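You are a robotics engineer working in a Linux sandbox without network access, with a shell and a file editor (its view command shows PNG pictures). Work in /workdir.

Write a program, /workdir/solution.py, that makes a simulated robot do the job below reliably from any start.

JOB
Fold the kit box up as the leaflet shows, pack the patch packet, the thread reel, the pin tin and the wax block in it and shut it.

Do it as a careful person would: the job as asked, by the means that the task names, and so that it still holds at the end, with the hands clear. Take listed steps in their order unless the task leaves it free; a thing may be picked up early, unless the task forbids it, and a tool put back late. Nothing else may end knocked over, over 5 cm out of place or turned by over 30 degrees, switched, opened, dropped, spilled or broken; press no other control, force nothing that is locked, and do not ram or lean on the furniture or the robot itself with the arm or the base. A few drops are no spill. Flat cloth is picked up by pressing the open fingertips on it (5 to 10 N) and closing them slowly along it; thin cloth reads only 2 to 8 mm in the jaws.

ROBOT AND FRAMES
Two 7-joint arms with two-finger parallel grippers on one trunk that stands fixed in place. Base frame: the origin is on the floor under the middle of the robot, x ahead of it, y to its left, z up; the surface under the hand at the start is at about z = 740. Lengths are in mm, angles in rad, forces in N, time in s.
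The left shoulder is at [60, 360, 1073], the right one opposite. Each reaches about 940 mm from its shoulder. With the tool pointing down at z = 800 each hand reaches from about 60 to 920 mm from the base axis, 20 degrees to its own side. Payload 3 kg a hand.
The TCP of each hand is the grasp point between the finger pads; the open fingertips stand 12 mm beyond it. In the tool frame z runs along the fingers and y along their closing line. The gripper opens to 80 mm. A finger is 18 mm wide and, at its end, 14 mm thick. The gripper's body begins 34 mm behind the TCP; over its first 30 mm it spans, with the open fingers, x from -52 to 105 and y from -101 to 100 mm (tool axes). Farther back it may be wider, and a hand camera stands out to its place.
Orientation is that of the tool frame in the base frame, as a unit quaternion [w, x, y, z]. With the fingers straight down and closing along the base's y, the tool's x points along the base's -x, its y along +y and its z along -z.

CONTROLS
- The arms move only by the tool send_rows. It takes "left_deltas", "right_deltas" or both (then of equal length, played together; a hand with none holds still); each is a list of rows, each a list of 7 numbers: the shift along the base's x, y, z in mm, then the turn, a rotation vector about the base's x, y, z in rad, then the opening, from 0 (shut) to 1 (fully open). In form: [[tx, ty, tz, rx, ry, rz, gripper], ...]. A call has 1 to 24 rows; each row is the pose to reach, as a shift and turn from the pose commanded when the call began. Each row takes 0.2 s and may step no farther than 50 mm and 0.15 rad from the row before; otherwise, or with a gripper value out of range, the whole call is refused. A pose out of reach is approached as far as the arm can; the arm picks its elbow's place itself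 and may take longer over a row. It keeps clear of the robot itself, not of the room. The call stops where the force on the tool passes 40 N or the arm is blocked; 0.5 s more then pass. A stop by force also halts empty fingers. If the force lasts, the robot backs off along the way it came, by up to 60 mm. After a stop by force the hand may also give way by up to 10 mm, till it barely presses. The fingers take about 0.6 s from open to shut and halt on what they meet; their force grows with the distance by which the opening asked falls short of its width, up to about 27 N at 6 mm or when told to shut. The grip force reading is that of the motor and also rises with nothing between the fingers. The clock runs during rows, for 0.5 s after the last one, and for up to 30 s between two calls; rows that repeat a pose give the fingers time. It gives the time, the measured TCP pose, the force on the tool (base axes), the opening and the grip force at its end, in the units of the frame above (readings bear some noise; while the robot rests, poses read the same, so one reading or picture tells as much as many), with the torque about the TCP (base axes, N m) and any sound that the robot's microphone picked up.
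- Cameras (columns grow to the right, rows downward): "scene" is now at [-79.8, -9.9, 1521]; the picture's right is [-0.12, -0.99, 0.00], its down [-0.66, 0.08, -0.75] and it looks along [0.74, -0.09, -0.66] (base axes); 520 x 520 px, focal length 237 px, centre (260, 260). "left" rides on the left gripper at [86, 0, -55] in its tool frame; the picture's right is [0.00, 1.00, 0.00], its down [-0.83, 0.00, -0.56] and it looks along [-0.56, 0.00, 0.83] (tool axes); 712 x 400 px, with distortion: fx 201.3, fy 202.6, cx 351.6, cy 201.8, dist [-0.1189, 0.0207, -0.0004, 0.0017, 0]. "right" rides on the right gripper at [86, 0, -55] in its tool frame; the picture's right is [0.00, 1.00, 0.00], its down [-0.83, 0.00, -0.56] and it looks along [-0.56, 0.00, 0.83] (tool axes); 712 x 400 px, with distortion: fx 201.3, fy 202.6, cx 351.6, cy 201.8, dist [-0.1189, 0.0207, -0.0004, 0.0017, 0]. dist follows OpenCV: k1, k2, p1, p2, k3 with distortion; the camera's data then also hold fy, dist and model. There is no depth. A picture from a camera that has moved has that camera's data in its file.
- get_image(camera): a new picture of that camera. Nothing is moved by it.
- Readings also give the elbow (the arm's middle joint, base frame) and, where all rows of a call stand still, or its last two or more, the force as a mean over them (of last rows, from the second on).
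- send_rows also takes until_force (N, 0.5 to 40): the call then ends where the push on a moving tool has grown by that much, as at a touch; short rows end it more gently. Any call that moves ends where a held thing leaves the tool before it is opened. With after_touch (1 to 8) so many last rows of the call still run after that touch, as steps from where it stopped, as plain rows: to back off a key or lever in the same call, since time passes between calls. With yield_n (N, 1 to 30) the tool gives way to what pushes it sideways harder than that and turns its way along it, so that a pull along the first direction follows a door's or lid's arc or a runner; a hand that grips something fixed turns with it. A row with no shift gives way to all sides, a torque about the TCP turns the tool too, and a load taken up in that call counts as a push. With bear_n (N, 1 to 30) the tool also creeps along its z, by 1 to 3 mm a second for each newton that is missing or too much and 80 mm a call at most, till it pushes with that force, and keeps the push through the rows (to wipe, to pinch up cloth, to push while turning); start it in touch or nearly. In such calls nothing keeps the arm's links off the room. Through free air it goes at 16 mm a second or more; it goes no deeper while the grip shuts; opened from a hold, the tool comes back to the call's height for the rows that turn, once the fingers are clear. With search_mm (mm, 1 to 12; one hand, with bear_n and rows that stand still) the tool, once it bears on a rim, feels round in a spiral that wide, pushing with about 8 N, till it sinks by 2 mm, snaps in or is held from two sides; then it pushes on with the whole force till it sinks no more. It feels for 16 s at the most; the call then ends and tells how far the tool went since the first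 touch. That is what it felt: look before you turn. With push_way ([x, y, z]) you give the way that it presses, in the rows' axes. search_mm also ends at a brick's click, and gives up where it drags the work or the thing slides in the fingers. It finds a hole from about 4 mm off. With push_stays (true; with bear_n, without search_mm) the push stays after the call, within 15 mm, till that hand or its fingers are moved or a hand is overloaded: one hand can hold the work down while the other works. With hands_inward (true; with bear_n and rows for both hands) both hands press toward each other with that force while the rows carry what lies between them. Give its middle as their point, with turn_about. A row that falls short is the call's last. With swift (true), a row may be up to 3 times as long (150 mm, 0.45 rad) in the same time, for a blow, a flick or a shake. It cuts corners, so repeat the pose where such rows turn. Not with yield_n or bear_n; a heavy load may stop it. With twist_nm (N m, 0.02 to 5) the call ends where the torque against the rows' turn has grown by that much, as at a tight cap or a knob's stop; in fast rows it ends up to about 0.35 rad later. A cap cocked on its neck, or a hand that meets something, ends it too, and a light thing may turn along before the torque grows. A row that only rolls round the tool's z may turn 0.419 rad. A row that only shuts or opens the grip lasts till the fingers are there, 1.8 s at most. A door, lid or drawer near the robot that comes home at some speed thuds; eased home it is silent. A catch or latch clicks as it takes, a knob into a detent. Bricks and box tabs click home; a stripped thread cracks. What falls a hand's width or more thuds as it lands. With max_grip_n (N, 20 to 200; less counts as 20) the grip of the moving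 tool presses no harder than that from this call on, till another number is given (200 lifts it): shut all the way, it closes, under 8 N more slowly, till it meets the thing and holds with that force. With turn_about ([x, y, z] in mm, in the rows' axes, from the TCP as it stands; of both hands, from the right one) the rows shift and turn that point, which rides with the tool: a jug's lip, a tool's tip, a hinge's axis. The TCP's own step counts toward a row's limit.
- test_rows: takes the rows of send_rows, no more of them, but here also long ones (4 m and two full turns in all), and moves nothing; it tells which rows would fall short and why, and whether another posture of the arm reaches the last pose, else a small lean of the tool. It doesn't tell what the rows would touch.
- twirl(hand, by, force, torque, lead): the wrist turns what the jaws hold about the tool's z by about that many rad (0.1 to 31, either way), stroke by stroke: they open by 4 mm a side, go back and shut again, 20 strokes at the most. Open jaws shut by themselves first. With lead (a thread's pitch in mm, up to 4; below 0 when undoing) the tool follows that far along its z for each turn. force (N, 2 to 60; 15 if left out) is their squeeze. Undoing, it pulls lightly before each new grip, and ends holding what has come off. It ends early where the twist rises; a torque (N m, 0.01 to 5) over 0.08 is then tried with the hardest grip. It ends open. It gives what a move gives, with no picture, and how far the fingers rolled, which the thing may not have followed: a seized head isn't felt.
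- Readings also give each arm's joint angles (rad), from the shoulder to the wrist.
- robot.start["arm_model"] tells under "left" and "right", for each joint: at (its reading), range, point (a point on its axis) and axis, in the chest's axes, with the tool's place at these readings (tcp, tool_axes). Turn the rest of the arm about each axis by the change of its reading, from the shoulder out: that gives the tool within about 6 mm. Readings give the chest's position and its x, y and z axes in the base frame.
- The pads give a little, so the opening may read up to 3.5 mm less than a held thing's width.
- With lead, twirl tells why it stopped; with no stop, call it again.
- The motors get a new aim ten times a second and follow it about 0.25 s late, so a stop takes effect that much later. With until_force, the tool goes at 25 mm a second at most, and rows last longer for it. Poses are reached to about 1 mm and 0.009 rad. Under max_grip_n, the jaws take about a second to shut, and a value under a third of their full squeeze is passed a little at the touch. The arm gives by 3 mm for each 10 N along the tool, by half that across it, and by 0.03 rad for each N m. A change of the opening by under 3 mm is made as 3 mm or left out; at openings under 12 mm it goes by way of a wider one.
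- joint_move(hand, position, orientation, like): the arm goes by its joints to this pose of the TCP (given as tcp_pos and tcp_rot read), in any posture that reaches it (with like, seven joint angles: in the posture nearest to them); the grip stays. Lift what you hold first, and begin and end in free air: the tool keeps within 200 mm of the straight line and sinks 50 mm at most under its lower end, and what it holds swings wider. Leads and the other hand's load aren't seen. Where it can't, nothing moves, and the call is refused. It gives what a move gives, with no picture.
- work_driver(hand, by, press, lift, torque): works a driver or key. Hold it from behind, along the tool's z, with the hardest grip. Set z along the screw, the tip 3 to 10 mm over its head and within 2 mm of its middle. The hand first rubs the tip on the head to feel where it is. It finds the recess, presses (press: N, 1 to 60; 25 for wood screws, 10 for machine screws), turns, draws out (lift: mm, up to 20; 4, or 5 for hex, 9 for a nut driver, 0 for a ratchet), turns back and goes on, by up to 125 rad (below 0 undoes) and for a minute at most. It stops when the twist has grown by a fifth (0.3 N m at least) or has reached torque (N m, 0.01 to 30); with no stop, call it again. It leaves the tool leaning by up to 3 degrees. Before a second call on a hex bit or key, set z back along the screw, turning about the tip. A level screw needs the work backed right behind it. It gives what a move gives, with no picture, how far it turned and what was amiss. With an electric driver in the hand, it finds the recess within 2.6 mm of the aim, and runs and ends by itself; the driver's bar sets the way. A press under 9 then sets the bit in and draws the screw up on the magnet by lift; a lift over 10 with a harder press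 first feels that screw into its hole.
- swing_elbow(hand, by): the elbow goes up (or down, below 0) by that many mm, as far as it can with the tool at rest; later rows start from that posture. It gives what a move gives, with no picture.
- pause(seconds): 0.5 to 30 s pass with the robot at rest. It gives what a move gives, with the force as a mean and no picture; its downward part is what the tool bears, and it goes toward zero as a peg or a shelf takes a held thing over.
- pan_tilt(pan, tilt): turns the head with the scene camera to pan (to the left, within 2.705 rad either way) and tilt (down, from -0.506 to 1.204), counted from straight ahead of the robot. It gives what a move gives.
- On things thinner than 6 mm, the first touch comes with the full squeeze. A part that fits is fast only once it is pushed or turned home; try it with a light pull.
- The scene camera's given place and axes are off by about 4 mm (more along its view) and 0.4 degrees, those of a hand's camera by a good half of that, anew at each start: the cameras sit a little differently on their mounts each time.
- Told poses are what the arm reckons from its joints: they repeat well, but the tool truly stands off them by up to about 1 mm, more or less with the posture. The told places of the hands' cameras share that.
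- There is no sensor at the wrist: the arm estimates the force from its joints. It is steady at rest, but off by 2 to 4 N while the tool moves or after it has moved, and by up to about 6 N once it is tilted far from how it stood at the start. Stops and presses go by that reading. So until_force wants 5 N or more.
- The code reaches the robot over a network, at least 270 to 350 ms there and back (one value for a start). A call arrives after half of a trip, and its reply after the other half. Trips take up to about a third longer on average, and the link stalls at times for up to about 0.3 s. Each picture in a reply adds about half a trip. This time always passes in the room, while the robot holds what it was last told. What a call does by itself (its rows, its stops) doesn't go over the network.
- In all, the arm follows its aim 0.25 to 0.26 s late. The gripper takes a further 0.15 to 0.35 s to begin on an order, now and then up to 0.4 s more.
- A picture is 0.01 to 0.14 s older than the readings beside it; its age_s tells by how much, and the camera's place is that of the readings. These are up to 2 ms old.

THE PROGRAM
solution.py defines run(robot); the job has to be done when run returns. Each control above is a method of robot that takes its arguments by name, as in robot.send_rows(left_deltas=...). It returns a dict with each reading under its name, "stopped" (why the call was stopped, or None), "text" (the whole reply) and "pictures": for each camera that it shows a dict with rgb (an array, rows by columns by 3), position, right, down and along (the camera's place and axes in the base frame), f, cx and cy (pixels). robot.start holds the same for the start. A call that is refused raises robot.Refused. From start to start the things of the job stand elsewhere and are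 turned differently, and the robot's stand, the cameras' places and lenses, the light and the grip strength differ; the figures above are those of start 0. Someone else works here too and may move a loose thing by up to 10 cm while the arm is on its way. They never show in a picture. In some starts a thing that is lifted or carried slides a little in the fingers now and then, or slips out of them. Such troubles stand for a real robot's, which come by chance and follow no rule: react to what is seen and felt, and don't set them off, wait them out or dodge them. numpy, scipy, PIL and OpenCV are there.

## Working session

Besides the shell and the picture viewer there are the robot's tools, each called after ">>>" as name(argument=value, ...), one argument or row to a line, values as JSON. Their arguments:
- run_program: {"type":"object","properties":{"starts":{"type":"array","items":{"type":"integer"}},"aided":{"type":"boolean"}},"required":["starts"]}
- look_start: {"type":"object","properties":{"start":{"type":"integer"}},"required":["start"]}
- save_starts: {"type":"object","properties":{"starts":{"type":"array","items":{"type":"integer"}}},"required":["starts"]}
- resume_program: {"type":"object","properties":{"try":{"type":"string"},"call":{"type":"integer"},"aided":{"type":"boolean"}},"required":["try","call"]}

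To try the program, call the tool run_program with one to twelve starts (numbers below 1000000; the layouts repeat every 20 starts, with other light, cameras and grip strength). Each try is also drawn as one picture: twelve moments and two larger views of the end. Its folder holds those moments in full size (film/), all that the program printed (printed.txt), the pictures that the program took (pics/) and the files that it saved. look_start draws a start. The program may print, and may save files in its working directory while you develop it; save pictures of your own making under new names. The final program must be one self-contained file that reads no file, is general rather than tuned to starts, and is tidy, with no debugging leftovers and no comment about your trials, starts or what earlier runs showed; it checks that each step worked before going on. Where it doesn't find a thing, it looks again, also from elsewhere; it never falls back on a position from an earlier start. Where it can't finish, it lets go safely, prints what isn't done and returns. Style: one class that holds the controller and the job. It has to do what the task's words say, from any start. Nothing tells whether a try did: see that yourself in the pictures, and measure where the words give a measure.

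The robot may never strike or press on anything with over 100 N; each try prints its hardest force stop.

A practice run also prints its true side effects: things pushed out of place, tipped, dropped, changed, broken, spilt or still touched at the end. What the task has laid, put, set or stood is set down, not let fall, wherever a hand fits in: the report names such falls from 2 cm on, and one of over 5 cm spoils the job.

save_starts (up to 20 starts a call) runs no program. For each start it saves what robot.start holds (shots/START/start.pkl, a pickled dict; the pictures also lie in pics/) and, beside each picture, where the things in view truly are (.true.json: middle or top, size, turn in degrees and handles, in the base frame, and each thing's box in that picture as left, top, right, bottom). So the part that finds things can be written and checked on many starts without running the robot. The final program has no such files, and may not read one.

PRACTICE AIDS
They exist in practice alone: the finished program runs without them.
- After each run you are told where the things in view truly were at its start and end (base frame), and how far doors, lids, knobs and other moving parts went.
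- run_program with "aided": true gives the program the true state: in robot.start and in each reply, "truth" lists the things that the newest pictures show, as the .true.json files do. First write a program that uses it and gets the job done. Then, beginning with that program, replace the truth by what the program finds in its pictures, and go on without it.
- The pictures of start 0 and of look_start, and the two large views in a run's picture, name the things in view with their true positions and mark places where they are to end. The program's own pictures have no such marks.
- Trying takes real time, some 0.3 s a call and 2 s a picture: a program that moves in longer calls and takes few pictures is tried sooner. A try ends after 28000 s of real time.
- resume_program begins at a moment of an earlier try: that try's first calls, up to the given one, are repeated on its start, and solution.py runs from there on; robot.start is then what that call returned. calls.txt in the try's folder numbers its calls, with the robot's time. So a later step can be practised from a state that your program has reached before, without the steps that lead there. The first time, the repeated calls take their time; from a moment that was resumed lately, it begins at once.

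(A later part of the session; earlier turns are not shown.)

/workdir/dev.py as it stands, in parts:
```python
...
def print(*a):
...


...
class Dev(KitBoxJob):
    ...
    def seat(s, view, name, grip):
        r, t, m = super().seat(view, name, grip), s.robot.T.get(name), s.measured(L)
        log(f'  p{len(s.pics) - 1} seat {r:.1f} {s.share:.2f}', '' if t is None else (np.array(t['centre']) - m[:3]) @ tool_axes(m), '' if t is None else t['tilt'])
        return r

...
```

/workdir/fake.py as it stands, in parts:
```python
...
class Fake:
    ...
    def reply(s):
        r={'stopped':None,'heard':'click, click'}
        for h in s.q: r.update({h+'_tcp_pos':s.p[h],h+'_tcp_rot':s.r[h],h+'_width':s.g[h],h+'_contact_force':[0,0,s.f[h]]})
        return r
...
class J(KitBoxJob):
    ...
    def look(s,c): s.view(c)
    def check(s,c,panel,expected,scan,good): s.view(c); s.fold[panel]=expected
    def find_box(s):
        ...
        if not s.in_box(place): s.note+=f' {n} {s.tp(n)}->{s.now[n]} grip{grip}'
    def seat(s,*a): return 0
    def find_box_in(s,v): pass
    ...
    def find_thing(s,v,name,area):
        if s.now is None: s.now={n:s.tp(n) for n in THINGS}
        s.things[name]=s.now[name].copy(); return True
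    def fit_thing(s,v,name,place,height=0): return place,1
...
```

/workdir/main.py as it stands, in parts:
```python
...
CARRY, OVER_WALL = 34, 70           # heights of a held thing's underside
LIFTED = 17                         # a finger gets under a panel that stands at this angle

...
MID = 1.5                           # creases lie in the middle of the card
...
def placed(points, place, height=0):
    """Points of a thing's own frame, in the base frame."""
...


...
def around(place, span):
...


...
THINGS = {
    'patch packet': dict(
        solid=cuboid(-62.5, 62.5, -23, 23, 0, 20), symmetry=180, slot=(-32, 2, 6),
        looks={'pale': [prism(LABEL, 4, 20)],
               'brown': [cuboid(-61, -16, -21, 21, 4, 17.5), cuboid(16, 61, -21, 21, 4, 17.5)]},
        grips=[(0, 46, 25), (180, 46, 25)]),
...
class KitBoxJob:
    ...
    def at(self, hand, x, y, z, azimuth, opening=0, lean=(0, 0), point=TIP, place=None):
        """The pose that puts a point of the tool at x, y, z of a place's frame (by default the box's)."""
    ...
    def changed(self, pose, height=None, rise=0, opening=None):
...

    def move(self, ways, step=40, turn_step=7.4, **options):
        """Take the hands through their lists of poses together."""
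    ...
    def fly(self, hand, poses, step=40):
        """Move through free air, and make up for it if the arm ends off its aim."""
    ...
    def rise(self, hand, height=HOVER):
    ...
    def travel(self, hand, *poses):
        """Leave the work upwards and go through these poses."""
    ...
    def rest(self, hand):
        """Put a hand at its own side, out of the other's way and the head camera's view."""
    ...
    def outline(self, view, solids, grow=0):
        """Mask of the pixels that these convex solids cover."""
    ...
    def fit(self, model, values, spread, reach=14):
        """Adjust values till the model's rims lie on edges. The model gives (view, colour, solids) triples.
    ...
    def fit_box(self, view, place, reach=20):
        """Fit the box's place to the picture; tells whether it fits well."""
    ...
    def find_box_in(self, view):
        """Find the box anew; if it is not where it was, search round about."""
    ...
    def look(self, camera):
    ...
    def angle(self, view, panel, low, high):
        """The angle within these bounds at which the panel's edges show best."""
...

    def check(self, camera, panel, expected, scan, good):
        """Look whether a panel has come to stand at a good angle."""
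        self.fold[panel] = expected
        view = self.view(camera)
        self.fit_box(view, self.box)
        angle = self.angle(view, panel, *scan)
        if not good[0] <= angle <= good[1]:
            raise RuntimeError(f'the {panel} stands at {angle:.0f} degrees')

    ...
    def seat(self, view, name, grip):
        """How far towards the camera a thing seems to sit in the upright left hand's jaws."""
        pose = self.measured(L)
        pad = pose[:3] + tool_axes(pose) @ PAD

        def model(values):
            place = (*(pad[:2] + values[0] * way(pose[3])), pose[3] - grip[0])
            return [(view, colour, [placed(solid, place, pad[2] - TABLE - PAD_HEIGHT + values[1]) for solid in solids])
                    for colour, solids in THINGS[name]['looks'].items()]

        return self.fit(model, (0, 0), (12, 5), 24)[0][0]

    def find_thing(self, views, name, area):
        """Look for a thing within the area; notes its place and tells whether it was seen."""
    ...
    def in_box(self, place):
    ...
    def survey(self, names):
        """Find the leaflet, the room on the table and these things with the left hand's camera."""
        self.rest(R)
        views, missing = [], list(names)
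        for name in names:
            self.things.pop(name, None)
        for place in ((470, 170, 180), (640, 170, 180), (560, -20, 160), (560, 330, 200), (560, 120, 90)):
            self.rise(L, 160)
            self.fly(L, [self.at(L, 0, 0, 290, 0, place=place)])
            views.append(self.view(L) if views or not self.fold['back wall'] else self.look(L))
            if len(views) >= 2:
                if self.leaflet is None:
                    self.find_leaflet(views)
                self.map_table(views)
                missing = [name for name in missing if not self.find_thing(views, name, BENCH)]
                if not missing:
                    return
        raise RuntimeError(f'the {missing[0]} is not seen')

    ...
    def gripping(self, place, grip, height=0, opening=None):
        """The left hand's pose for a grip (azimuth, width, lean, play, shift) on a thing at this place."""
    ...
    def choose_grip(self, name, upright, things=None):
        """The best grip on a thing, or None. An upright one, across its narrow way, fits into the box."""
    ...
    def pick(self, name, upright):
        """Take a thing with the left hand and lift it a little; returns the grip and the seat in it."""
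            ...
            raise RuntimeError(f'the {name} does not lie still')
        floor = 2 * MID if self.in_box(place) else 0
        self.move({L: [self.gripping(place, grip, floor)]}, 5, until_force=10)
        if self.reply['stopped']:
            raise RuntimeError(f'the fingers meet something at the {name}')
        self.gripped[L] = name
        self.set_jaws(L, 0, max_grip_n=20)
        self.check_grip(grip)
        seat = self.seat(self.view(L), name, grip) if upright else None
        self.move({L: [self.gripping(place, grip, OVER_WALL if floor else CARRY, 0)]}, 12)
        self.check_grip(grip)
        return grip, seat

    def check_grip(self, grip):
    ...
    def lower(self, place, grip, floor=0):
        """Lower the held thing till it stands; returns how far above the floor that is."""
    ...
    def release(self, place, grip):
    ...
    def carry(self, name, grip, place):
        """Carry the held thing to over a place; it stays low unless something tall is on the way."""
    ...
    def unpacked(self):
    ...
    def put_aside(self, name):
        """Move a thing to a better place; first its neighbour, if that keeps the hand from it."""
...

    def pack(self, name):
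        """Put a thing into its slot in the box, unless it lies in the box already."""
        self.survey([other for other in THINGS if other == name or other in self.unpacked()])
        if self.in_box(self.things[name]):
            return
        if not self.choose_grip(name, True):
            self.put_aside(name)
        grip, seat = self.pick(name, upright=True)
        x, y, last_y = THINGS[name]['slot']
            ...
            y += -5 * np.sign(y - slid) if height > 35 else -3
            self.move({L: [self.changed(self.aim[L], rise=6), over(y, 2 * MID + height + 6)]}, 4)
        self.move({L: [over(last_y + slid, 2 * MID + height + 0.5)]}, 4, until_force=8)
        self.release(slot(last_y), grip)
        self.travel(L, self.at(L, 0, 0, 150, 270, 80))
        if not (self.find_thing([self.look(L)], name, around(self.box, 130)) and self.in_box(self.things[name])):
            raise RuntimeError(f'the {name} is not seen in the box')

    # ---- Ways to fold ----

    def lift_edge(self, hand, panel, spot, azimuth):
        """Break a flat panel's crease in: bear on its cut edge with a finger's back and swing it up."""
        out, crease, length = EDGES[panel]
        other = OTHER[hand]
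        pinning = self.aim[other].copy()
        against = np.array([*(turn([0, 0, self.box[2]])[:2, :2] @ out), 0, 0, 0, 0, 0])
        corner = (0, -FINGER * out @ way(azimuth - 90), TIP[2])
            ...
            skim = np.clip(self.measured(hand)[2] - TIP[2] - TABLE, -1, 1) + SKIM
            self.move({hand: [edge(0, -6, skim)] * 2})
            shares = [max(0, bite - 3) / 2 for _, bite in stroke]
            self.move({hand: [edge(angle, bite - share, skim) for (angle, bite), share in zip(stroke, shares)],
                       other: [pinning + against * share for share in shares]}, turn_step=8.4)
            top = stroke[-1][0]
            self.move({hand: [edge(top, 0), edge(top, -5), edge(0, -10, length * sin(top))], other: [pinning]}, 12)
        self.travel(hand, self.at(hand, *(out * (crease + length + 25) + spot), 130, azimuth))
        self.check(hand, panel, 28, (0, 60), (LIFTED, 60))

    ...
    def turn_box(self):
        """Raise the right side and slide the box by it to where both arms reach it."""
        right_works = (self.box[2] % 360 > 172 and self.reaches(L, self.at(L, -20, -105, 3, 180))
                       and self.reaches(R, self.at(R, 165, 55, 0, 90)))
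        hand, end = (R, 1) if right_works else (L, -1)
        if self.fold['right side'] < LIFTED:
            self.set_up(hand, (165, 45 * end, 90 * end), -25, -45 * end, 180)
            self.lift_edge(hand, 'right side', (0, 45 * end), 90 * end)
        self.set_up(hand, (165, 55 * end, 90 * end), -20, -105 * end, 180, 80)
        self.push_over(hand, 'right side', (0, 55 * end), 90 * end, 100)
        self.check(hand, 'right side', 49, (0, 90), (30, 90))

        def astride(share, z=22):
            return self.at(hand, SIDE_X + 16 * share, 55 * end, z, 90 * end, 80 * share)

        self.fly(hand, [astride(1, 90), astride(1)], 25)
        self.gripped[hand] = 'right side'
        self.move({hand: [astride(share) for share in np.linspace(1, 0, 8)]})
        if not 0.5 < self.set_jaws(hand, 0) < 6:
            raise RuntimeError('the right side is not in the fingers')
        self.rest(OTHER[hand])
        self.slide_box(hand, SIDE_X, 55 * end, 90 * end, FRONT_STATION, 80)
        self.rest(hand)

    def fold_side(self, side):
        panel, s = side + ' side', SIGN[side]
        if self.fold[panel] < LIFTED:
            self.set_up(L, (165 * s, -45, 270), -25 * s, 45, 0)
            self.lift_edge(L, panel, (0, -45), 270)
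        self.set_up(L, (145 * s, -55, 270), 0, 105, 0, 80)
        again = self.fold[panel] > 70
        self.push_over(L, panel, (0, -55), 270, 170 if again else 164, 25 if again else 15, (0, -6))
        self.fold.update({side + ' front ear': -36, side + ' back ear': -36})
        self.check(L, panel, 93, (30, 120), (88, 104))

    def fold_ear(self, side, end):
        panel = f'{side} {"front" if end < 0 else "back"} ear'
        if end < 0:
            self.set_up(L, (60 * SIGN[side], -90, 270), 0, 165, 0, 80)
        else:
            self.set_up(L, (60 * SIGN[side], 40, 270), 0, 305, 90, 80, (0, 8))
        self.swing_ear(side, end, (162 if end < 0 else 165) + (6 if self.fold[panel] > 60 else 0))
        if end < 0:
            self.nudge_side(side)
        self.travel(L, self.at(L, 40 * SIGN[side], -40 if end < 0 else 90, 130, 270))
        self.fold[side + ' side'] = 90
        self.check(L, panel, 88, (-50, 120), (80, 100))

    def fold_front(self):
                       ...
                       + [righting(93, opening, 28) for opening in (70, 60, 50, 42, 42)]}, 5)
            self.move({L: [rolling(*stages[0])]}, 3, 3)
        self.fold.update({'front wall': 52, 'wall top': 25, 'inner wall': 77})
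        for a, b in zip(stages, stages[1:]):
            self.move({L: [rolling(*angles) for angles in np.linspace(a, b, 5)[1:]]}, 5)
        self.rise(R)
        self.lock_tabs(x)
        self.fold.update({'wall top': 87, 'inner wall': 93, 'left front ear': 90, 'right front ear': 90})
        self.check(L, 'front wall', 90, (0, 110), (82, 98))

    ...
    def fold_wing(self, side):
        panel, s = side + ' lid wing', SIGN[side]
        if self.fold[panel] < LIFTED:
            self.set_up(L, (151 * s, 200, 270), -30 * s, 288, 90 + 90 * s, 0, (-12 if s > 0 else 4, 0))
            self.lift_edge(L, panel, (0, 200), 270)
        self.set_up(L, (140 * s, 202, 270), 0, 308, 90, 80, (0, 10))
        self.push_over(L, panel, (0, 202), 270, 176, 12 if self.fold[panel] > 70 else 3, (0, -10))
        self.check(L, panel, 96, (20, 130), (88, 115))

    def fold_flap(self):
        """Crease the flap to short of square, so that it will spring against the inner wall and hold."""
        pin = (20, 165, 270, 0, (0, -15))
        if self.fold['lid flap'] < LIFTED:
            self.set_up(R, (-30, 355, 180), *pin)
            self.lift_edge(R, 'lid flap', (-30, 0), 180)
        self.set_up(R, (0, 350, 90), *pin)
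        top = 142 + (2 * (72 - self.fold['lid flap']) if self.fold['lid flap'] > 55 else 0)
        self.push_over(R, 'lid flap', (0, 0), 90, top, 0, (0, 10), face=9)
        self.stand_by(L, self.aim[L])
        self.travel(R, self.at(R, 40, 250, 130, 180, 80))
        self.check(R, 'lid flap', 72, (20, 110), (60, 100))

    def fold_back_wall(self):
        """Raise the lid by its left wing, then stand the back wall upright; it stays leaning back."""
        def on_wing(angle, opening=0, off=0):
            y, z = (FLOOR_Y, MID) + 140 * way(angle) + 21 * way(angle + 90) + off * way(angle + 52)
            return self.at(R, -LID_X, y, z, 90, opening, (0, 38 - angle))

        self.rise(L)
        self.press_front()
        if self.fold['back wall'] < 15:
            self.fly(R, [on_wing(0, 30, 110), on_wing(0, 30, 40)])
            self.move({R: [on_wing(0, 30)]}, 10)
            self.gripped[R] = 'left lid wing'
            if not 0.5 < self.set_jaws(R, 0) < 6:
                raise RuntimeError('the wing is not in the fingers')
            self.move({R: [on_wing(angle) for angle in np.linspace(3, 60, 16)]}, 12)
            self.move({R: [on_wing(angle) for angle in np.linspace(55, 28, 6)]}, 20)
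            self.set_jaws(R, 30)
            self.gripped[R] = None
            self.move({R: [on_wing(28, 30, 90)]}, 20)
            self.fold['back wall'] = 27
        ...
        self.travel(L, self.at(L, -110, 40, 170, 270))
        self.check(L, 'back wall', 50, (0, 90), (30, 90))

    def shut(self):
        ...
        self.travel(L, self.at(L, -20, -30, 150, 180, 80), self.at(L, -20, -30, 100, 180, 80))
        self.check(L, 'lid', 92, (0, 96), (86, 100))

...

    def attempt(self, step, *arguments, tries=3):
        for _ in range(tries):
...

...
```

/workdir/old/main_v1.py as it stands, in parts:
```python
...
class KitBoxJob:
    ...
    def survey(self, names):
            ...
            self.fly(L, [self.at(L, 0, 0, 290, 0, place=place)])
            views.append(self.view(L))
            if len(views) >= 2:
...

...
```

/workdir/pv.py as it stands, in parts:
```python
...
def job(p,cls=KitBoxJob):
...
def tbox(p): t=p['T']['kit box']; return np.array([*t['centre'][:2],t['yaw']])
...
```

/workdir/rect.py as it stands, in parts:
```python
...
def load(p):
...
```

```bash
cd /workdir && cp main.py old/main_v6.py && python3 - <<'P'
s=open('main.py').read()
def rep(a,b,n=1):
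    global s
    assert s.count(a)==n,(a,s.count(a))
    s=s.replace(a,b)
rep('''        """How far towards the camera a thing seems to sit in the upright left hand's jaws."""''',
'''        """How far towards the camera a thing sits in the upright left hand's jaws, and whether it sits level."""''')
rep('''        return self.fit(model, (0, 0), (12, 5), 24)[0][0]
''','''        values, share = self.fit(model, (0, 0), (12, 1), 24)
        return values[0], share > 0.27
''')
rep("seat = self.seat(self.view(L), name, grip) if upright else None","seat = self.seat(self.view(L), name, grip)[0] if upright else None")
rep("views.append(self.view(L) if views or not self.fold['back wall'] else self.look(L))","views.append(self.view(L))")
a=s.index("    def pack(self, name):"); b=s.index("    # ---- Ways to fold ----")
s=s[:a]+'''    def stow(self, name, grip, seat):
        """Carry the held thing over the front wall and set it down in its slot."""
        x, y, last_y = THINGS[name]['slot']

        def slot(y):
            return np.array([*placed((x, y, 0), self.box)[:2], self.box[2] + 270 - grip[0]])

        def over(y, height=OVER_WALL):
            return self.gripping(slot(y), grip, height, 0)

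        def take_back(y, trouble):
            back = [] if y == BEFORE_BOX else [over(y, OVER_WALL + 50), over(BEFORE_BOX, OVER_WALL + 50)]
            self.move({L: back + [self.gripping(self.things[name], grip, OVER_WALL, 0)]}, 25, 5)
            raise RuntimeError(f'the {name} {trouble}')

        self.carry(name, grip, slot(BEFORE_BOX))
        for halt in (BEFORE_BOX, min(y, 0)):
            self.fly(L, [over(halt)], 25)
            self.check_grip(grip)
            view = self.view(L)
            now, level = self.seat(view, name, grip)
            slid = now - seat
            if not level or abs(slid) > 15:
                take_back(halt, 'has slid in the fingers')
        held = placed(THINGS[name]['solid'], slot(halt - slid), OVER_WALL)
        try:
            self.find_box_in({**view, 'seen': view['seen'] & (1 - self.outline(view, [held], grow=12))})
        except RuntimeError:
            take_back(halt, 'is not seen over the box')
        y += slid
        self.fly(L, [over(y)], 25)
        height = self.lower(slot(y), grip, 2 * MID)
        for _ in range(2):
            if height > 12:     # it stands on a wall or on its neighbour
                y += -5 * np.sign(y - slid) if height > 35 else -3
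                self.move({L: [self.changed(self.aim[L], rise=6), over(y, 2 * MID + height + 6)]}, 4)
                height = self.lower(slot(y), grip, 2 * MID)
        if height > 35:
            take_back(y, 'does not go in')
        self.move({L: [over(last_y + slid, 2 * MID + height + 0.5)]}, 4, until_force=8)
        self.release(slot(last_y), grip)

    def pack(self, name):
        """Put a thing into the box, unless it lies in it already."""
        self.rest(R)
        self.rise(L, 160)
        self.fly(L, [self.at(L, 0, -120, 290, 0)])
        self.look(L)
        self.survey([other for other in THINGS if other == name or other in self.unpacked()])
        if self.in_box(self.things[name]):
            return
        if not self.choose_grip(name, True):
            self.put_aside(name)
        self.stow(name, *self.pick(name, upright=True))
        self.travel(L, self.at(L, 0, 0, 150, 270, 80))
        if not (self.find_thing([self.look(L)], name, around(self.box, 130)) and self.in_box(self.things[name])):
            raise RuntimeError(f'the {name} is not seen in the box')

'''+s[b:]
rep("LIFTED = 17 ","BEFORE_BOX = -195                   # Y at which a held thing is raised to cross the front wall\nLIFTED = 17 ")
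rep("*arguments, tries=3):","*arguments, tries=5):")
open('main.py','w').write(s)
d=open('dev.py').read()
d=d.replace("seat {r:.1f}","seat {r[0]:.1f}")
open('dev.py','w').write(d)
f=open('fake.py').read()
f=f.replace("def seat(s,*a): return 0","def seat(s,*a): return 0,True")
open('fake.py','w').write(f)
P
cat pv.py; timeout 500 python3 fake.py 17 2
```

```text
"""pv.py run picks [cols] [scale] [w]: program's pictures (undistorted) with the believed model; also a loader"""
import sys,glob,pickle,json,numpy as np,cv2,ov,ds
from main import *
def load(run):
    d=glob.glob(f'runs/{run}*')[0]; P=pickle.load(open(d+'/pics.pkl','rb')); fs=[f for f in sorted(glob.glob(d+'/pics/*.png'),key=lambda f:int(f.split('/')[-1].split('_')[0])) if '/000_' not in f]
    meta=[json.load(open(f[:-4]+'.json')) for f in fs]; k=0
    for p in P:
        for i in range(k,len(fs)):
            if fs[i].endswith(p['cam']+'.png') and np.allclose(meta[i]['position'],p['position'],atol=.06): p['file']=fs[i]; k=i+1; break
        p['run']=d[5:8]
    return P
def job(p,cls=KitBoxJob):
    c=ds.load(p['file']); j=cls(ds.Rb({**p['reply'],'pictures':{p['cam']:c}})); j.__dict__.update(pickle.loads(p['state'])); return j,c
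def tbox(p): t=p['T']['kit box']; return np.array([*t['centre'][:2],t['yaw']])
if __name__=='__main__':
    a=sys.argv; P=load(a[1]); cols=int(a[3]) if len(a)>3 else 3; sc=float(a[4]) if len(a)>4 else .55; ims=[]
    for i in map(int,a[2].split(',')):
        p=P[i]; j,c=job(p); v=j.view(p['cam']); im=cv2.convertScaleAbs(ov.undist(c,p['cam']),alpha=1.25)
        if len(a)>5: ov.wire(im,v,j.box_solids())
        im=cv2.resize(im[:560,130:970] if p['cam']!='scene' else np.pad(im[110:670],((0,0),(30,30),(0,0))),None,fx=sc,fy=sc,interpolation=cv2.INTER_AREA); cv2.putText(im,f"{i} {p['tag']}",(5,14),0,.45,(0,0,255),1); ims.append(im)
    while len(ims)%cols: ims.append(ims[0]*0)
    cv2.imwrite('v/a.png',np.vstack([np.hstack(ims[i:i+cols]) for i in range(0,len(ims),cols)]))
shut : the lid has sprung openmultiprocessing.pool.RemoteTraceback: 
"""
Traceback (most recent call last):
  File "/workdir/main.py", line 1385, in attempt
    step(*arguments)
    ~~~~^^^^^^^^^^^^
  File "/workdir/main.py", line 1359, in shut
    raise RuntimeError('the lid has sprung open')
RuntimeError: the lid has sprung open

During handling of the above exception, another exception occurred:

Traceback (most recent call last):
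  File "/workdir/fake.py", line 77, in one
    rb=Fake(start); j=J(rb); j.setup(start); j.note=''; j.run(); o=[f'== {start} t={rb.t:.0f} calls={rb.calls} {j.note}']
                                                        ~~~~~^^
  File "/workdir/main.py", line 1415, in run
    while steps and self.attempt(*steps[0][1:]):
                    ~~~~~~~~~~~~^^^^^^^^^^^^^^^
  File "/workdir/fake.py", line 75, in attempt
    s.tag=step.__name__+' '+' '.join(map(str,a)); s.target=None; return super().attempt(step,*a,tries=1)
                                                                        ~~~~~~~~~~~~~~~^^^^^^^^^^^^^^^^^
  File "/workdir/main.py", line 1390, in attempt
    self.let_go()
    ~~~~~~~~~~~^^
  File "/workdir/main.py", line 1378, in let_go
    if self.reply[hand + '_joint angles'][5] < 0:       # the wrist has flipped over
       ~~~~~~~~~~^^^^^^^^^^^^^^^^^^^^^^^^
KeyError: 'left_joint angles'
"""

The above exception was the direct cause of the following exception:

Traceback (most recent call last):
  File "/workdir/fake.py", line 85, in <module>
    for o in mp.Pool(4).imap(one,S): print(o)
             ~~~~~~~~~~~~~~~^^^^^^^
KeyError: 'left_joint angles'
```

```bash
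cd /workdir && python3 - <<'P'
f=open('fake.py').read()
f=f.replace("h+'_contact_force':[0,0,s.f[h]]}","h+'_contact_force':[0,0,s.f[h]],h+'_joint angles':s.q[h]}")
f=f.replace("s.things[name]=s.now[name].copy(); return True","s.things[name]=s.now[name].copy(); return not s.tag.startswith('shut')")
open('fake.py','w').write(f)
P
cat > tc.py <<'P'
import sys,glob,numpy as np,pv,multiprocessing as mp
from main import *
np.set_printoptions(precision=1,suppress=True)
def args(p):
    w=p['where'].split('<')[1].split(':')[0]; t=p['tag'].split()
    pan={'turn_box':'right side','fold_front':'inner wall' if w=='lift_edge' else 'front wall','fold_flap':'lid flap','fold_back_wall':'back wall','shut':'lid'}.get(t[0])
    if t[0]=='fold_side': pan=t[1]+' side'
    if t[0]=='fold_wing': pan=t[1]+' lid wing'
    if t[0]=='fold_ear': pan=t[1]+(' front ear' if t[2]=='-1' else ' back ear')
    scan={'lift_edge':(0,60),'turn_box':(0,90),'fold_side':(30,120),'fold_ear':(-50,120),'fold_front':(0,110),'fold_wing':(20,130),'fold_flap':(20,110),'fold_back_wall':(0,90),'shut':(0,96)}[w]
    return w,pan,scan
def one(d):
    out=[]
    for i,p in enumerate(pv.load(d[5:])):
        if not p['where'].startswith('check'): continue
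        w,pan,scan=args(p); t=p['T']['kit box '+pan]['now']+(p['T']['kit box wall top']['now'] if pan=='inner wall' else 0)
        j,c=pv.job(p); v=j.view(p['cam']); tb=pv.tbox(p); b0=j.box.copy(); e0=j.fold[pan]
        E=lambda:np.abs(j.box-tb)[:2].max()
        r=[(j.angle(v,pan,*scan)-t,E())]
        j.fit_box(v,j.box); r.append((j.angle(v,pan,*scan)-t,E()))
        j.box=b0; j.fold[pan]=e0
        j.fit_box(v,j.box); r.append((j.angle(v,pan,*scan)-t,E()))
        j.fit_box(v,j.box); r.append((j.angle(v,pan,*scan)-t,E()))
        out.append(((w,pan),d[5:],i,t,r))
    return out
if __name__=='__main__':
    res={}
    for o in mp.Pool(2).imap(one,sorted(glob.glob(f'runs/{sys.argv[1]}_*'))):
        for k,d,i,t,r in o: res.setdefault(k,[]).append((t,r,d,i))
    for k,v in res.items():
        a=np.array([r for t,r,d,i in v]); t=np.array([x[0] for x in v])
        print(*k,f'true {t.min():.0f}..{t.max():.0f}',' | '.join(f'{a[:,m,0].min():.0f}..{a[:,m,0].max():.0f} b{a[:,m,1].max():.1f}' for m in range(4)))
P
time python3 tc.py 062
```

```text
lift_edge right side true 21..26 0..7 b2.8 | -2..5 b3.6 | -2..4 b2.5 | -3..5 b2.0
turn_box right side true 46..48 -1..5 b3.0 | -2..4 b1.3 | -2..3 b1.2 | -2..4 b1.3
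lift_edge left side true 1..31 -2..5 b2.3 | -1..6 b2.5 | -2..11 b4.5 | -1..12 b5.3
fold_side left side true 94..94 -1..1 b2.0 | -0..0 b1.5 | -0..0 b1.4 | -0..0 b1.5
fold_side right side true 94..95 -3..0 b2.5 | -3..0 b4.3 | -3..0 b4.2 | -3..0 b4.4
fold_ear left front ear true 85..87 -7..-1 b1.0 | -4..-1 b1.9 | -4..-1 b1.8 | -4..-1 b1.8
fold_ear right front ear true 84..86 -5..2 b1.1 | -4..1 b0.9 | -4..1 b0.9 | -4..1 b0.9
lift_edge inner wall true 22..24 1..4 b2.4 | 1..6 b1.9 | 2..5 b2.0 | 1..6 b2.0
fold_front front wall true 89..89 0..1 b2.2 | 0..2 b1.4 | 1..2 b1.4 | 2..3 b2.1
fold_ear right back ear true 91..92 -2..-1 b2.5 | -1..-0 b1.2 | -1..-0 b1.2 | -1..-0 b1.2
fold_ear left back ear true 91..92 -2..-0 b2.3 | -1..0 b0.7 | -1..0 b0.8 | -1..0 b0.7
lift_edge left lid wing true 16..29 2..8 b10.6 | 4..8 b1.0 | 1..9 b1.5 | 4..9 b1.1
fold_wing left lid wing true 101..101 1..3 b3.2 | -0..1 b1.6 | -0..1 b1.6 | -0..1 b1.6
lift_edge right lid wing true 16..28 -1..2 b7.0 | -2..0 b1.6 | -2..4 b1.6 | -3..2 b1.7
fold_wing right lid wing true 101..102 1..2 b3.3 | -1..0 b1.3 | -1..0 b1.4 | -1..0 b1.3
lift_edge lid flap true 28..29 -5..-0 b3.3 | -5..2 b2.3 | -4..1 b2.3 | -5..3 b2.3
fold_flap lid flap true 70..72 0..5 b2.5 | -0..5 b3.7 | -0..2 b3.3 | -1..2 b3.3
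fold_back_wall back wall true 41..42 -4..-0 b3.1 | -2..-0 b1.3 | -1..0 b1.9 | -1..-0 b1.4
shut lid true 92..94 -3..-2 b2.5 | -3..-2 b1.6 | -3..-2 b1.7 | -3..-2 b1.7
real	0m40.714s
user	1m13.792s
sys	0m0.845s
```

```bash
cd /workdir && python3 - <<'P'
s=open('tc.py').read()
s=s.replace("'fold_side':(30,120)","'fold_side':(0,120)").replace("'fold_wing':(20,130),'fold_flap':(20,110)","'fold_wing':(0,130),'fold_flap':(0,110)")
open('tc.py','w').write(s)
P
python3 tc.py 062 | egrep 'fold_side|fold_wing|fold_flap'
cat > t1.py <<'P'
import pv,numpy as np
from main import *
P=pv.load('062_start11')
for i in (70,71):
    j,c=pv.job(P[i]); v=j.view(L); tb=pv.tbox(P[i])
    for d in ((0,60,0),(70,-50,10),(-80,40,-20),(0,-100,0)):
        j.box=tb+d
        try: j.find_box_in(v); print(i,d,np.round(j.box-tb,1))
        except RuntimeError as e: print(i,d,e)
P
python3 t1.py
```

```text
fold_side left side true 94..94 -1..1 b2.0 | -0..0 b1.5 | -0..0 b1.4 | -0..0 b1.5
fold_side right side true 94..95 -3..0 b2.5 | -3..0 b4.3 | -3..0 b4.2 | -3..0 b4.4
fold_wing left lid wing true 101..101 1..3 b3.2 | -0..1 b1.6 | -0..1 b1.6 | -0..1 b1.6
fold_wing right lid wing true 101..102 1..2 b3.3 | -1..0 b1.3 | -1..0 b1.4 | -1..0 b1.3
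fold_flap lid flap true 70..72 0..5 b2.5 | -0..5 b3.7 | -0..2 b3.3 | -1..2 b3.3
70 (0, 60, 0) [0.7 0.1 0.3]
70 (70, -50, 10) [0.7 0.1 0.3]
70 (-80, 40, -20) [0.7 0.1 0.3]
70 (0, -100, 0) [0.7 0.1 0.3]
71 (0, 60, 0) [-0.   1.9  0.6]
71 (70, -50, 10) [-0.   1.9  0.6]
71 (-80, 40, -20) [-0.   1.9  0.6]
71 (0, -100, 0) [-0.   1.9  0.6]
```

```bash
cd /workdir && python3 - <<'P'
s=open('main.py').read()
def rep(a,b,n=1):
    global s
    assert s.count(a)==n,(a,s.count(a))
    s=s.replace(a,b)
rep('''    def check(self, camera, panel, expected, scan, good):
        """Look whether a panel has come to stand at a good angle."""
        self.fold[panel] = expected
        view = self.view(camera)
        self.fit_box(view, self.box)
''','''    def check(self, camera, panel, scan, good):
        """Look whether a panel has come to stand at a good angle."""
        view = self.view(camera)
        self.angle(view, panel, *scan)
        self.fit_box(view, self.box)
''')
rep("self.check(hand, panel, 28, (0, 60), (LIFTED, 60))","self.check(hand, panel, (0, 60), (LIFTED, 60))")
rep("'right side', 49, (0, 90)","'right side', (0, 90)")
rep("panel, 93, (30, 120), (88, 104)","panel, (0, 120), (88, 104)")
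rep("panel, 88, (-50, 120), (80, 100)","panel, (-50, 120), (78, 100)")
rep("'front wall', 90, (0, 110)","'front wall', (0, 110)")
rep("panel, 96, (20, 130)","panel, (0, 130)")
rep("'lid flap', 72, (20, 110)","'lid flap', (0, 110)")
rep("'back wall', 50, (0, 90)","'back wall', (0, 90)")
rep("'lid', 92, (0, 96), (86, 100)","'lid', (0, 96), (85, 100)")
open('main.py','w').write(s)
f=open('fake.py').read()
f=f.replace("def check(s,c,panel,expected,scan,good): s.view(c); s.fold[panel]=expected","def check(s,c,panel,scan,good): s.view(c); s.fold[panel]=min(good[0]+11,sum(good)/2)")
open('fake.py','w').write(f)
P
grep -n "self.check(" main.py; timeout 300 python3 fake.py 17 2; python3 mk.py tries=3
```

```text
1043:        self.check(hand, panel, (0, 60), (LIFTED, 60))
1186:        self.check(hand, 'right side', (0, 90), (30, 90))
1209:        self.check(L, panel, (0, 120), (88, 104))
1222:        self.check(L, panel, (-50, 120), (78, 100))
1265:        self.check(L, 'front wall', (0, 110), (82, 98))
1285:        self.check(L, panel, (0, 130), (88, 115))
1298:        self.check(R, 'lid flap', (0, 110), (60, 100))
1325:        self.check(L, 'back wall', (0, 90), (30, 90))
1362:        self.check(L, 'lid', (0, 96), (85, 100))
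The box is packed and shut.
The box is packed and shut.
== 17 t=1252 calls=610  thread reel [635. 187. -86.]->[660. 180. -86.] grip(200, 40, 0, 9, 0) pin tin [842. -86. 161.]->[760. 180.  71.] grip(180, 36, -46, 9, -17)
   fold_front  [fold_front:1261 worker:125] hands 9.1
   fold_front  [fold_front:1262] hands 9
   fold_front  [lock_tabs:1141 fold_front:1263] hands 9.1
   draw_box_on  [rest:354 draw_box_on:1269] hands 11
   fold_back_wall  [stand_lid:1172 fold_back_wall:1320] q6 0.047
   shut  [stand_lid:1172 shut:1337] q6 0.03
   shut  [shut:1340 worker:125] q6 -0.0067
== 2 t=1252 calls=622  pin tin [732. -21.  77.]->[740.  20.  77.] grip(0, 36, 0, 9, 0) thread reel [ 736.  159. -106.]->[ 740.  180. -106.] grip(220, 40, 0, 9, 0) patch packet [884.  69. -38.]->[780. 260.  -8.] grip(180, 46, 28, 9, 25)
   fold_front  [fold_front:1261 worker:125] hands 9.1
   fold_front  [fold_front:1262] hands 9
   fold_front  [lock_tabs:1141 fold_front:1263] hands 9.1
   draw_box_on  [rest:354 draw_box_on:1269] hands 11
   fold_back_wall  [stand_lid:1172 fold_back_wall:1320] q6 0.047
   shut  [stand_lid:1172 shut:1337] q6 0.03
   shut  [shut:1340 worker:125] q6 -0.0067
```

>>> run_program(
  starts=[2,7,11,16,8,10,12,13,14,15,18,19],
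  aided=true,
)

```text
start 2: the program ran to its end; ended at 1321 s after 648 calls; force stops 0; side effects: none; picture: runs/063_start2/film.png
truly, at the start (base frame, mm): kit box middle [539.0, -228.0, 741.0], turned 69.0 degrees; patch packet middle [884.0, 69.0, 750.0], turned -38.0 degrees; kit box inside top [537.0, -227.0, 743.0], turned 69.0 degrees; thread reel middle [736.0, 159.0, 754.0], turned -106.0 degrees; pin tin middle [732.0, -21.0, 749.0], turned 77.0 degrees; wax block middle [655.0, 180.0, 749.0], turned 19.0 degrees; kit box front wall middle [639.0, -267.0, 741.0], turned to -0.0 degrees (shut 90.0, open 0.0); kit box wall top middle [666.0, -278.0, 741.0], turned to -0.0 degrees (shut 90.0, open 0.0); kit box inner wall middle [692.0, -288.0, 741.0], turned to -0.0 degrees (shut 90.0, open 0.0); kit box left front ear middle [598.0, -372.0, 741.0], turned to -0.0 degrees (shut 90.0, open 0.0); kit box right front ear middle [680.0, -163.0, 741.0], turned to -0.0 degrees (shut 90.0, open 0.0); kit box left side middle [498.0, -332.0, 741.0], turned to 0.0 degrees (shut 90.0, open 0.0); kit box right side middle [580.0, -124.0, 741.0], turned to -0.0 degrees (shut 90.0, open 0.0); kit box back wall middle [439.0, -189.0, 741.0], turned to -0.0 degrees (shut 90.0, open 0.0); kit box left back ear middle [399.0, -293.0, 741.0], turned to 0.0 degrees (shut 90.0, open 0.0); folded teal t-shirt middle [544.0, 436.0, 791.0], turned -90.0 degrees
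truly, at the end (base frame, mm): kit box middle [478.0, 49.0, 741.0], turned -179.0 degrees; folded teal t-shirt middle [544.0, 436.0, 791.0], turned -90.0 degrees; folded teal t-shirt middle [546.0, 442.0, 771.0], turned -89.0 degrees; folded teal t-shirt middle [534.0, 436.0, 750.0], turned -91.0 degrees; kit box wall top middle [476.0, 128.0, 793.0], turned to 88.6 degrees (shut 90.0, open 0.0); kit box front wall middle [476.0, 131.0, 767.0], turned to 89.4 degrees (shut 90.0, open 0.0); kit box inner wall middle [476.0, 124.0, 768.0], turned to 90.6 degrees (shut 90.0, open 0.0); kit box lid flap middle [476.0, 119.0, 771.0], turned to 87.3 degrees (shut 90.0, open 0.0); cone dish middle [628.0, -708.0, 745.0], turned -90.0 degrees; kit box lid middle [478.0, 42.0, 792.0], turned to 92.4 degrees (shut 90.0, open 0.0); kit box right lid wing middle [400.0, 44.0, 773.0], turned to 101.1 degrees (shut 90.0, open 0.0); kit box right side middle [391.0, 47.0, 767.0], turned to 89.6 degrees (shut 90.0, open 0.0)
truly, parts that move: kit box front wall turns from 90 (shut) to 0 (open) degrees: -0 at the start, -0 to 90.5 on the way, 89.4 at the end; kit box wall top turns from 90 (shut) to 0 (open) degrees: -0 at the start, -0 to 98 on the way, 88.6 at the end; kit box inner wall turns from 90 (shut) to 0 (open) degrees: -0 at the start, -0 to 109.3 on the way, 90.6 at the end; kit box left front ear turns from 90 (shut) to 0 (open) degrees: -0 at the start, -64.5 to 162.8 on the way, 89.6 at the end; kit box right front ear turns from 90 (shut) to 0 (open) degrees: -0 at the start, -68.6 to 160.2 on the way, 89.6 at the end; kit box left side turns from 90 (shut) to 0 (open) degrees: 0 at the start, 0 to 156.5 on the way, 89.6 at the end; kit box right side turns from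 90 (shut) to 0 (open) degrees: -0 at the start, -0 to 157.7 on the way, 89.6 at the end; kit box back wall turns from 90 (shut) to 0 (open) degrees: -0 at the start, -1.9 to 90.5 on the way, 87.6 at the end

start 7: the program ran to its end; ended at 1373 s after 645 calls; force stops 0; side effects: none; picture: runs/063_start7/film.png
truly, at the start (base frame, mm): kit box middle [437.0, -201.0, 741.0], turned -179.0 degrees; patch packet middle [705.0, 141.0, 750.0], turned 144.0 degrees; kit box inside top [437.0, -203.0, 743.0], turned -179.0 degrees; thread reel middle [605.0, 13.0, 754.0], turned -72.0 degrees; pin tin middle [690.0, 5.0, 749.0], turned -85.0 degrees; wax block middle [612.0, 253.0, 749.0], turned -32.0 degrees; folded teal t-shirt middle [444.0, 436.0, 791.0], turned -90.0 degrees; folded teal t-shirt middle [446.0, 442.0, 771.0], turned -89.0 degrees; folded teal t-shirt middle [434.0, 436.0, 750.0], turned -91.0 degrees; kit box left side middle [549.0, -198.0, 741.0], turned to 0.0 degrees (shut 90.0, open 0.0); kit box left front ear middle [546.0, -91.0, 741.0], turned to -0.0 degrees (shut 90.0, open 0.0); kit box front wall middle [434.0, -94.0, 741.0], turned to -0.0 degrees (shut 90.0, open 0.0); kit box wall top middle [434.0, -65.0, 741.0], turned to -0.0 degrees (shut 90.0, open 0.0); kit box inner wall middle [433.0, -36.0, 741.0], turned to -0.0 degrees (shut 90.0, open 0.0); kit box left back ear middle [551.0, -305.0, 741.0], turned to 0.0 degrees (shut 90.0, open 0.0); kit box back wall middle [439.0, -308.0, 741.0], turned to -0.0 degrees (shut 90.0, open 0.0)
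truly, at the end (base frame, mm): kit box middle [479.0, 49.0, 741.0], turned -179.0 degrees; folded teal t-shirt middle [444.0, 436.0, 791.0], turned -90.0 degrees; folded teal t-shirt middle [446.0, 442.0, 771.0], turned -89.0 degrees; folded teal t-shirt middle [434.0, 436.0, 750.0], turned -91.0 degrees; kit box wall top middle [477.0, 127.0, 793.0], turned to 88.4 degrees (shut 90.0, open 0.0); kit box front wall middle [477.0, 131.0, 767.0], turned to 89.4 degrees (shut 90.0, open 0.0); kit box inner wall middle [477.0, 124.0, 768.0], turned to 90.8 degrees (shut 90.0, open 0.0); cone dish middle [528.0, -708.0, 745.0], turned -90.0 degrees; kit box lid flap middle [477.0, 119.0, 769.0], turned to 86.7 degrees (shut 90.0, open 0.0); felt pad middle [618.0, -708.0, 746.0], turned -90.0 degrees; mast middle [718.0, -718.0, 851.0], turned -90.0 degrees; box leaflet middle [836.0, -359.0, 873.0], turned -88.0 degrees; kit box lid middle [479.0, 42.0, 791.0], turned to 93.1 degrees (shut 90.0, open 0.0); cone dish middle [508.0, -793.0, 745.0], turned -90.0 degrees; kit box right lid wing middle [400.0, 43.0, 772.0], turned to 101.0 degrees (shut 90.0, open 0.0); kit box right side middle [392.0, 47.0, 767.0], turned to 89.6 degrees (shut 90.0, open 0.0)
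truly, parts that move: kit box left side turns from 90 (shut) to 0 (open) degrees: 0 at the start, 0 to 155.6 on the way, 89.6 at the end; kit box left front ear turns from 90 (shut) to 0 (open) degrees: -0 at the start, -61.8 to 159.3 on the way, 89.6 at the end; kit box front wall turns from 90 (shut) to 0 (open) degrees: -0 at the start, -0 to 90.5 on the way, 89.4 at the end; kit box wall top turns from 90 (shut) to 0 (open) degrees: -0 at the start, -0 to 97.8 on the way, 88.4 at the end; kit box inner wall turns from 90 (shut) to 0 (open) degrees: -0 at the start, -0 to 109.4 on the way, 90.8 at the end; kit box left back ear turns from 90 (shut) to 0 (open) degrees: 0 at the start, -61.7 to 172 on the way, 90.4 at the end; kit box back wall turns from 90 (shut) to 0 (open) degrees: -0 at the start, -2.1 to 90.5 on the way, 87.7 at the end; kit box lid turns from 90 (shut) to 0 (open) degrees: 0 at the start, -4.2 to 93.1 on the way, 93.1 at the end

start 11: the program ran to its end; ended at 1256 s after 603 calls; force stops 0; side effects: none; picture: runs/063_start11/film.png
truly, at the start (base frame, mm): kit box middle [587.0, -146.0, 741.0], turned -157.0 degrees; patch packet middle [818.0, 261.0, 750.0], turned -39.0 degrees; kit box inside top [587.0, -148.0, 743.0], turned -157.0 degrees; thread reel middle [658.0, 316.0, 754.0], turned -10.0 degrees; pin tin middle [732.0, 123.0, 749.0], turned 31.0 degrees; wax block middle [702.0, 197.0, 749.0], turned -52.0 degrees; kit box back wall middle [630.0, -244.0, 741.0], turned to -0.0 degrees (shut 90.0, open 0.0); kit box left back ear middle [732.0, -199.0, 741.0], turned to 0.0 degrees (shut 90.0, open 0.0); kit box left side middle [690.0, -101.0, 741.0], turned to 0.0 degrees (shut 90.0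, open 0.0); kit box lid middle [670.0, -338.0, 741.0], turned to 0.0 degrees (shut 90.0, open 0.0); kit box left lid wing middle [765.0, -300.0, 741.0], turned to 0.0 degrees (shut 90.0, open 0.0); kit box right back ear middle [527.0, -289.0, 741.0], turned to 0.0 degrees (shut 90.0, open 0.0); kit box right side middle [484.0, -191.0, 741.0], turned to 0.0 degrees (shut 90.0, open 0.0); kit box front wall middle [544.0, -48.0, 741.0], turned to -0.0 degrees (shut 90.0, open 0.0); kit box left front ear middle [647.0, -3.0, 741.0], turned to -0.0 degrees (shut 90.0, open 0.0); kit box right lid wing middle [578.0, -381.0, 741.0], turned to 0.0 degrees (shut 90.0, open 0.0)
truly, at the end (base frame, mm): kit box middle [479.0, 48.0, 741.0], turned -179.0 degrees; folded teal t-shirt middle [494.0, 586.0, 791.0], turned -90.0 degrees; folded teal t-shirt middle [496.0, 592.0, 771.0], turned -89.0 degrees; folded teal t-shirt middle [484.0, 586.0, 750.0], turned -91.0 degrees; cone dish middle [578.0, -558.0, 745.0], turned -90.0 degrees; cone dish middle [558.0, -643.0, 745.0], turned -90.0 degrees; felt pad middle [668.0, -558.0, 746.0], turned -90.0 degrees; kit box wall top middle [478.0, 126.0, 793.0], turned to 88.6 degrees (shut 90.0, open 0.0); kit box front wall middle [478.0, 130.0, 767.0], turned to 89.4 degrees (shut 90.0, open 0.0); mast middle [768.0, -568.0, 851.0], turned -90.0 degrees; felt pad middle [653.0, -638.0, 746.0], turned -90.0 degrees; kit box inner wall middle [478.0, 122.0, 768.0], turned to 90.6 degrees (shut 90.0, open 0.0); kit box lid flap middle [478.0, 118.0, 771.0], turned to 87.0 degrees (shut 90.0, open 0.0); mast middle [768.0, -618.0, 851.0], turned -90.0 degrees; cone dish middle [558.0, -728.0, 745.0], turned -90.0 degrees;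 felt pad middle [658.0, -718.0, 746.0], turned -90.0 degrees
truly, parts that move: kit box back wall turns from 90 (shut) to 0 (open) degrees: -0 at the start, -1.9 to 90.5 on the way, 87.6 at the end; kit box left back ear turns from 90 (shut) to 0 (open) degrees: 0 at the start, -63.8 to 172 on the way, 90.3 at the end; kit box left side turns from 90 (shut) to 0 (open) degrees: 0 at the start, 0 to 156.3 on the way, 89.6 at the end; kit box lid turns from 90 (shut) to 0 (open) degrees: 0 at the start, -4 to 92.7 on the way, 92.7 at the end; kit box left lid wing turns from 90 (shut) to 0 (open) degrees: 0 at the start, 0 to 172 on the way, 90 at the end; kit box right back ear turns from 90 (shut) to 0 (open) degrees: 0 at the start, -69.9 to 172 on the way, 89.8 at the end; kit box right side turns from 90 (shut) to 0 (open) degrees: 0 at the start, 0 to 158.1 on the way, 89.6 at the end; kit box front wall turns from 90 (shut) to 0 (open) degrees: -0 at the start, -0.8 to 90.5 on the way, 89.4 at the end

start 16: the program ran to its end; ended at 1362 s after 669 calls; force stops 1, the hardest at 41 N; side effects: none; picture: runs/063_start16/film.png
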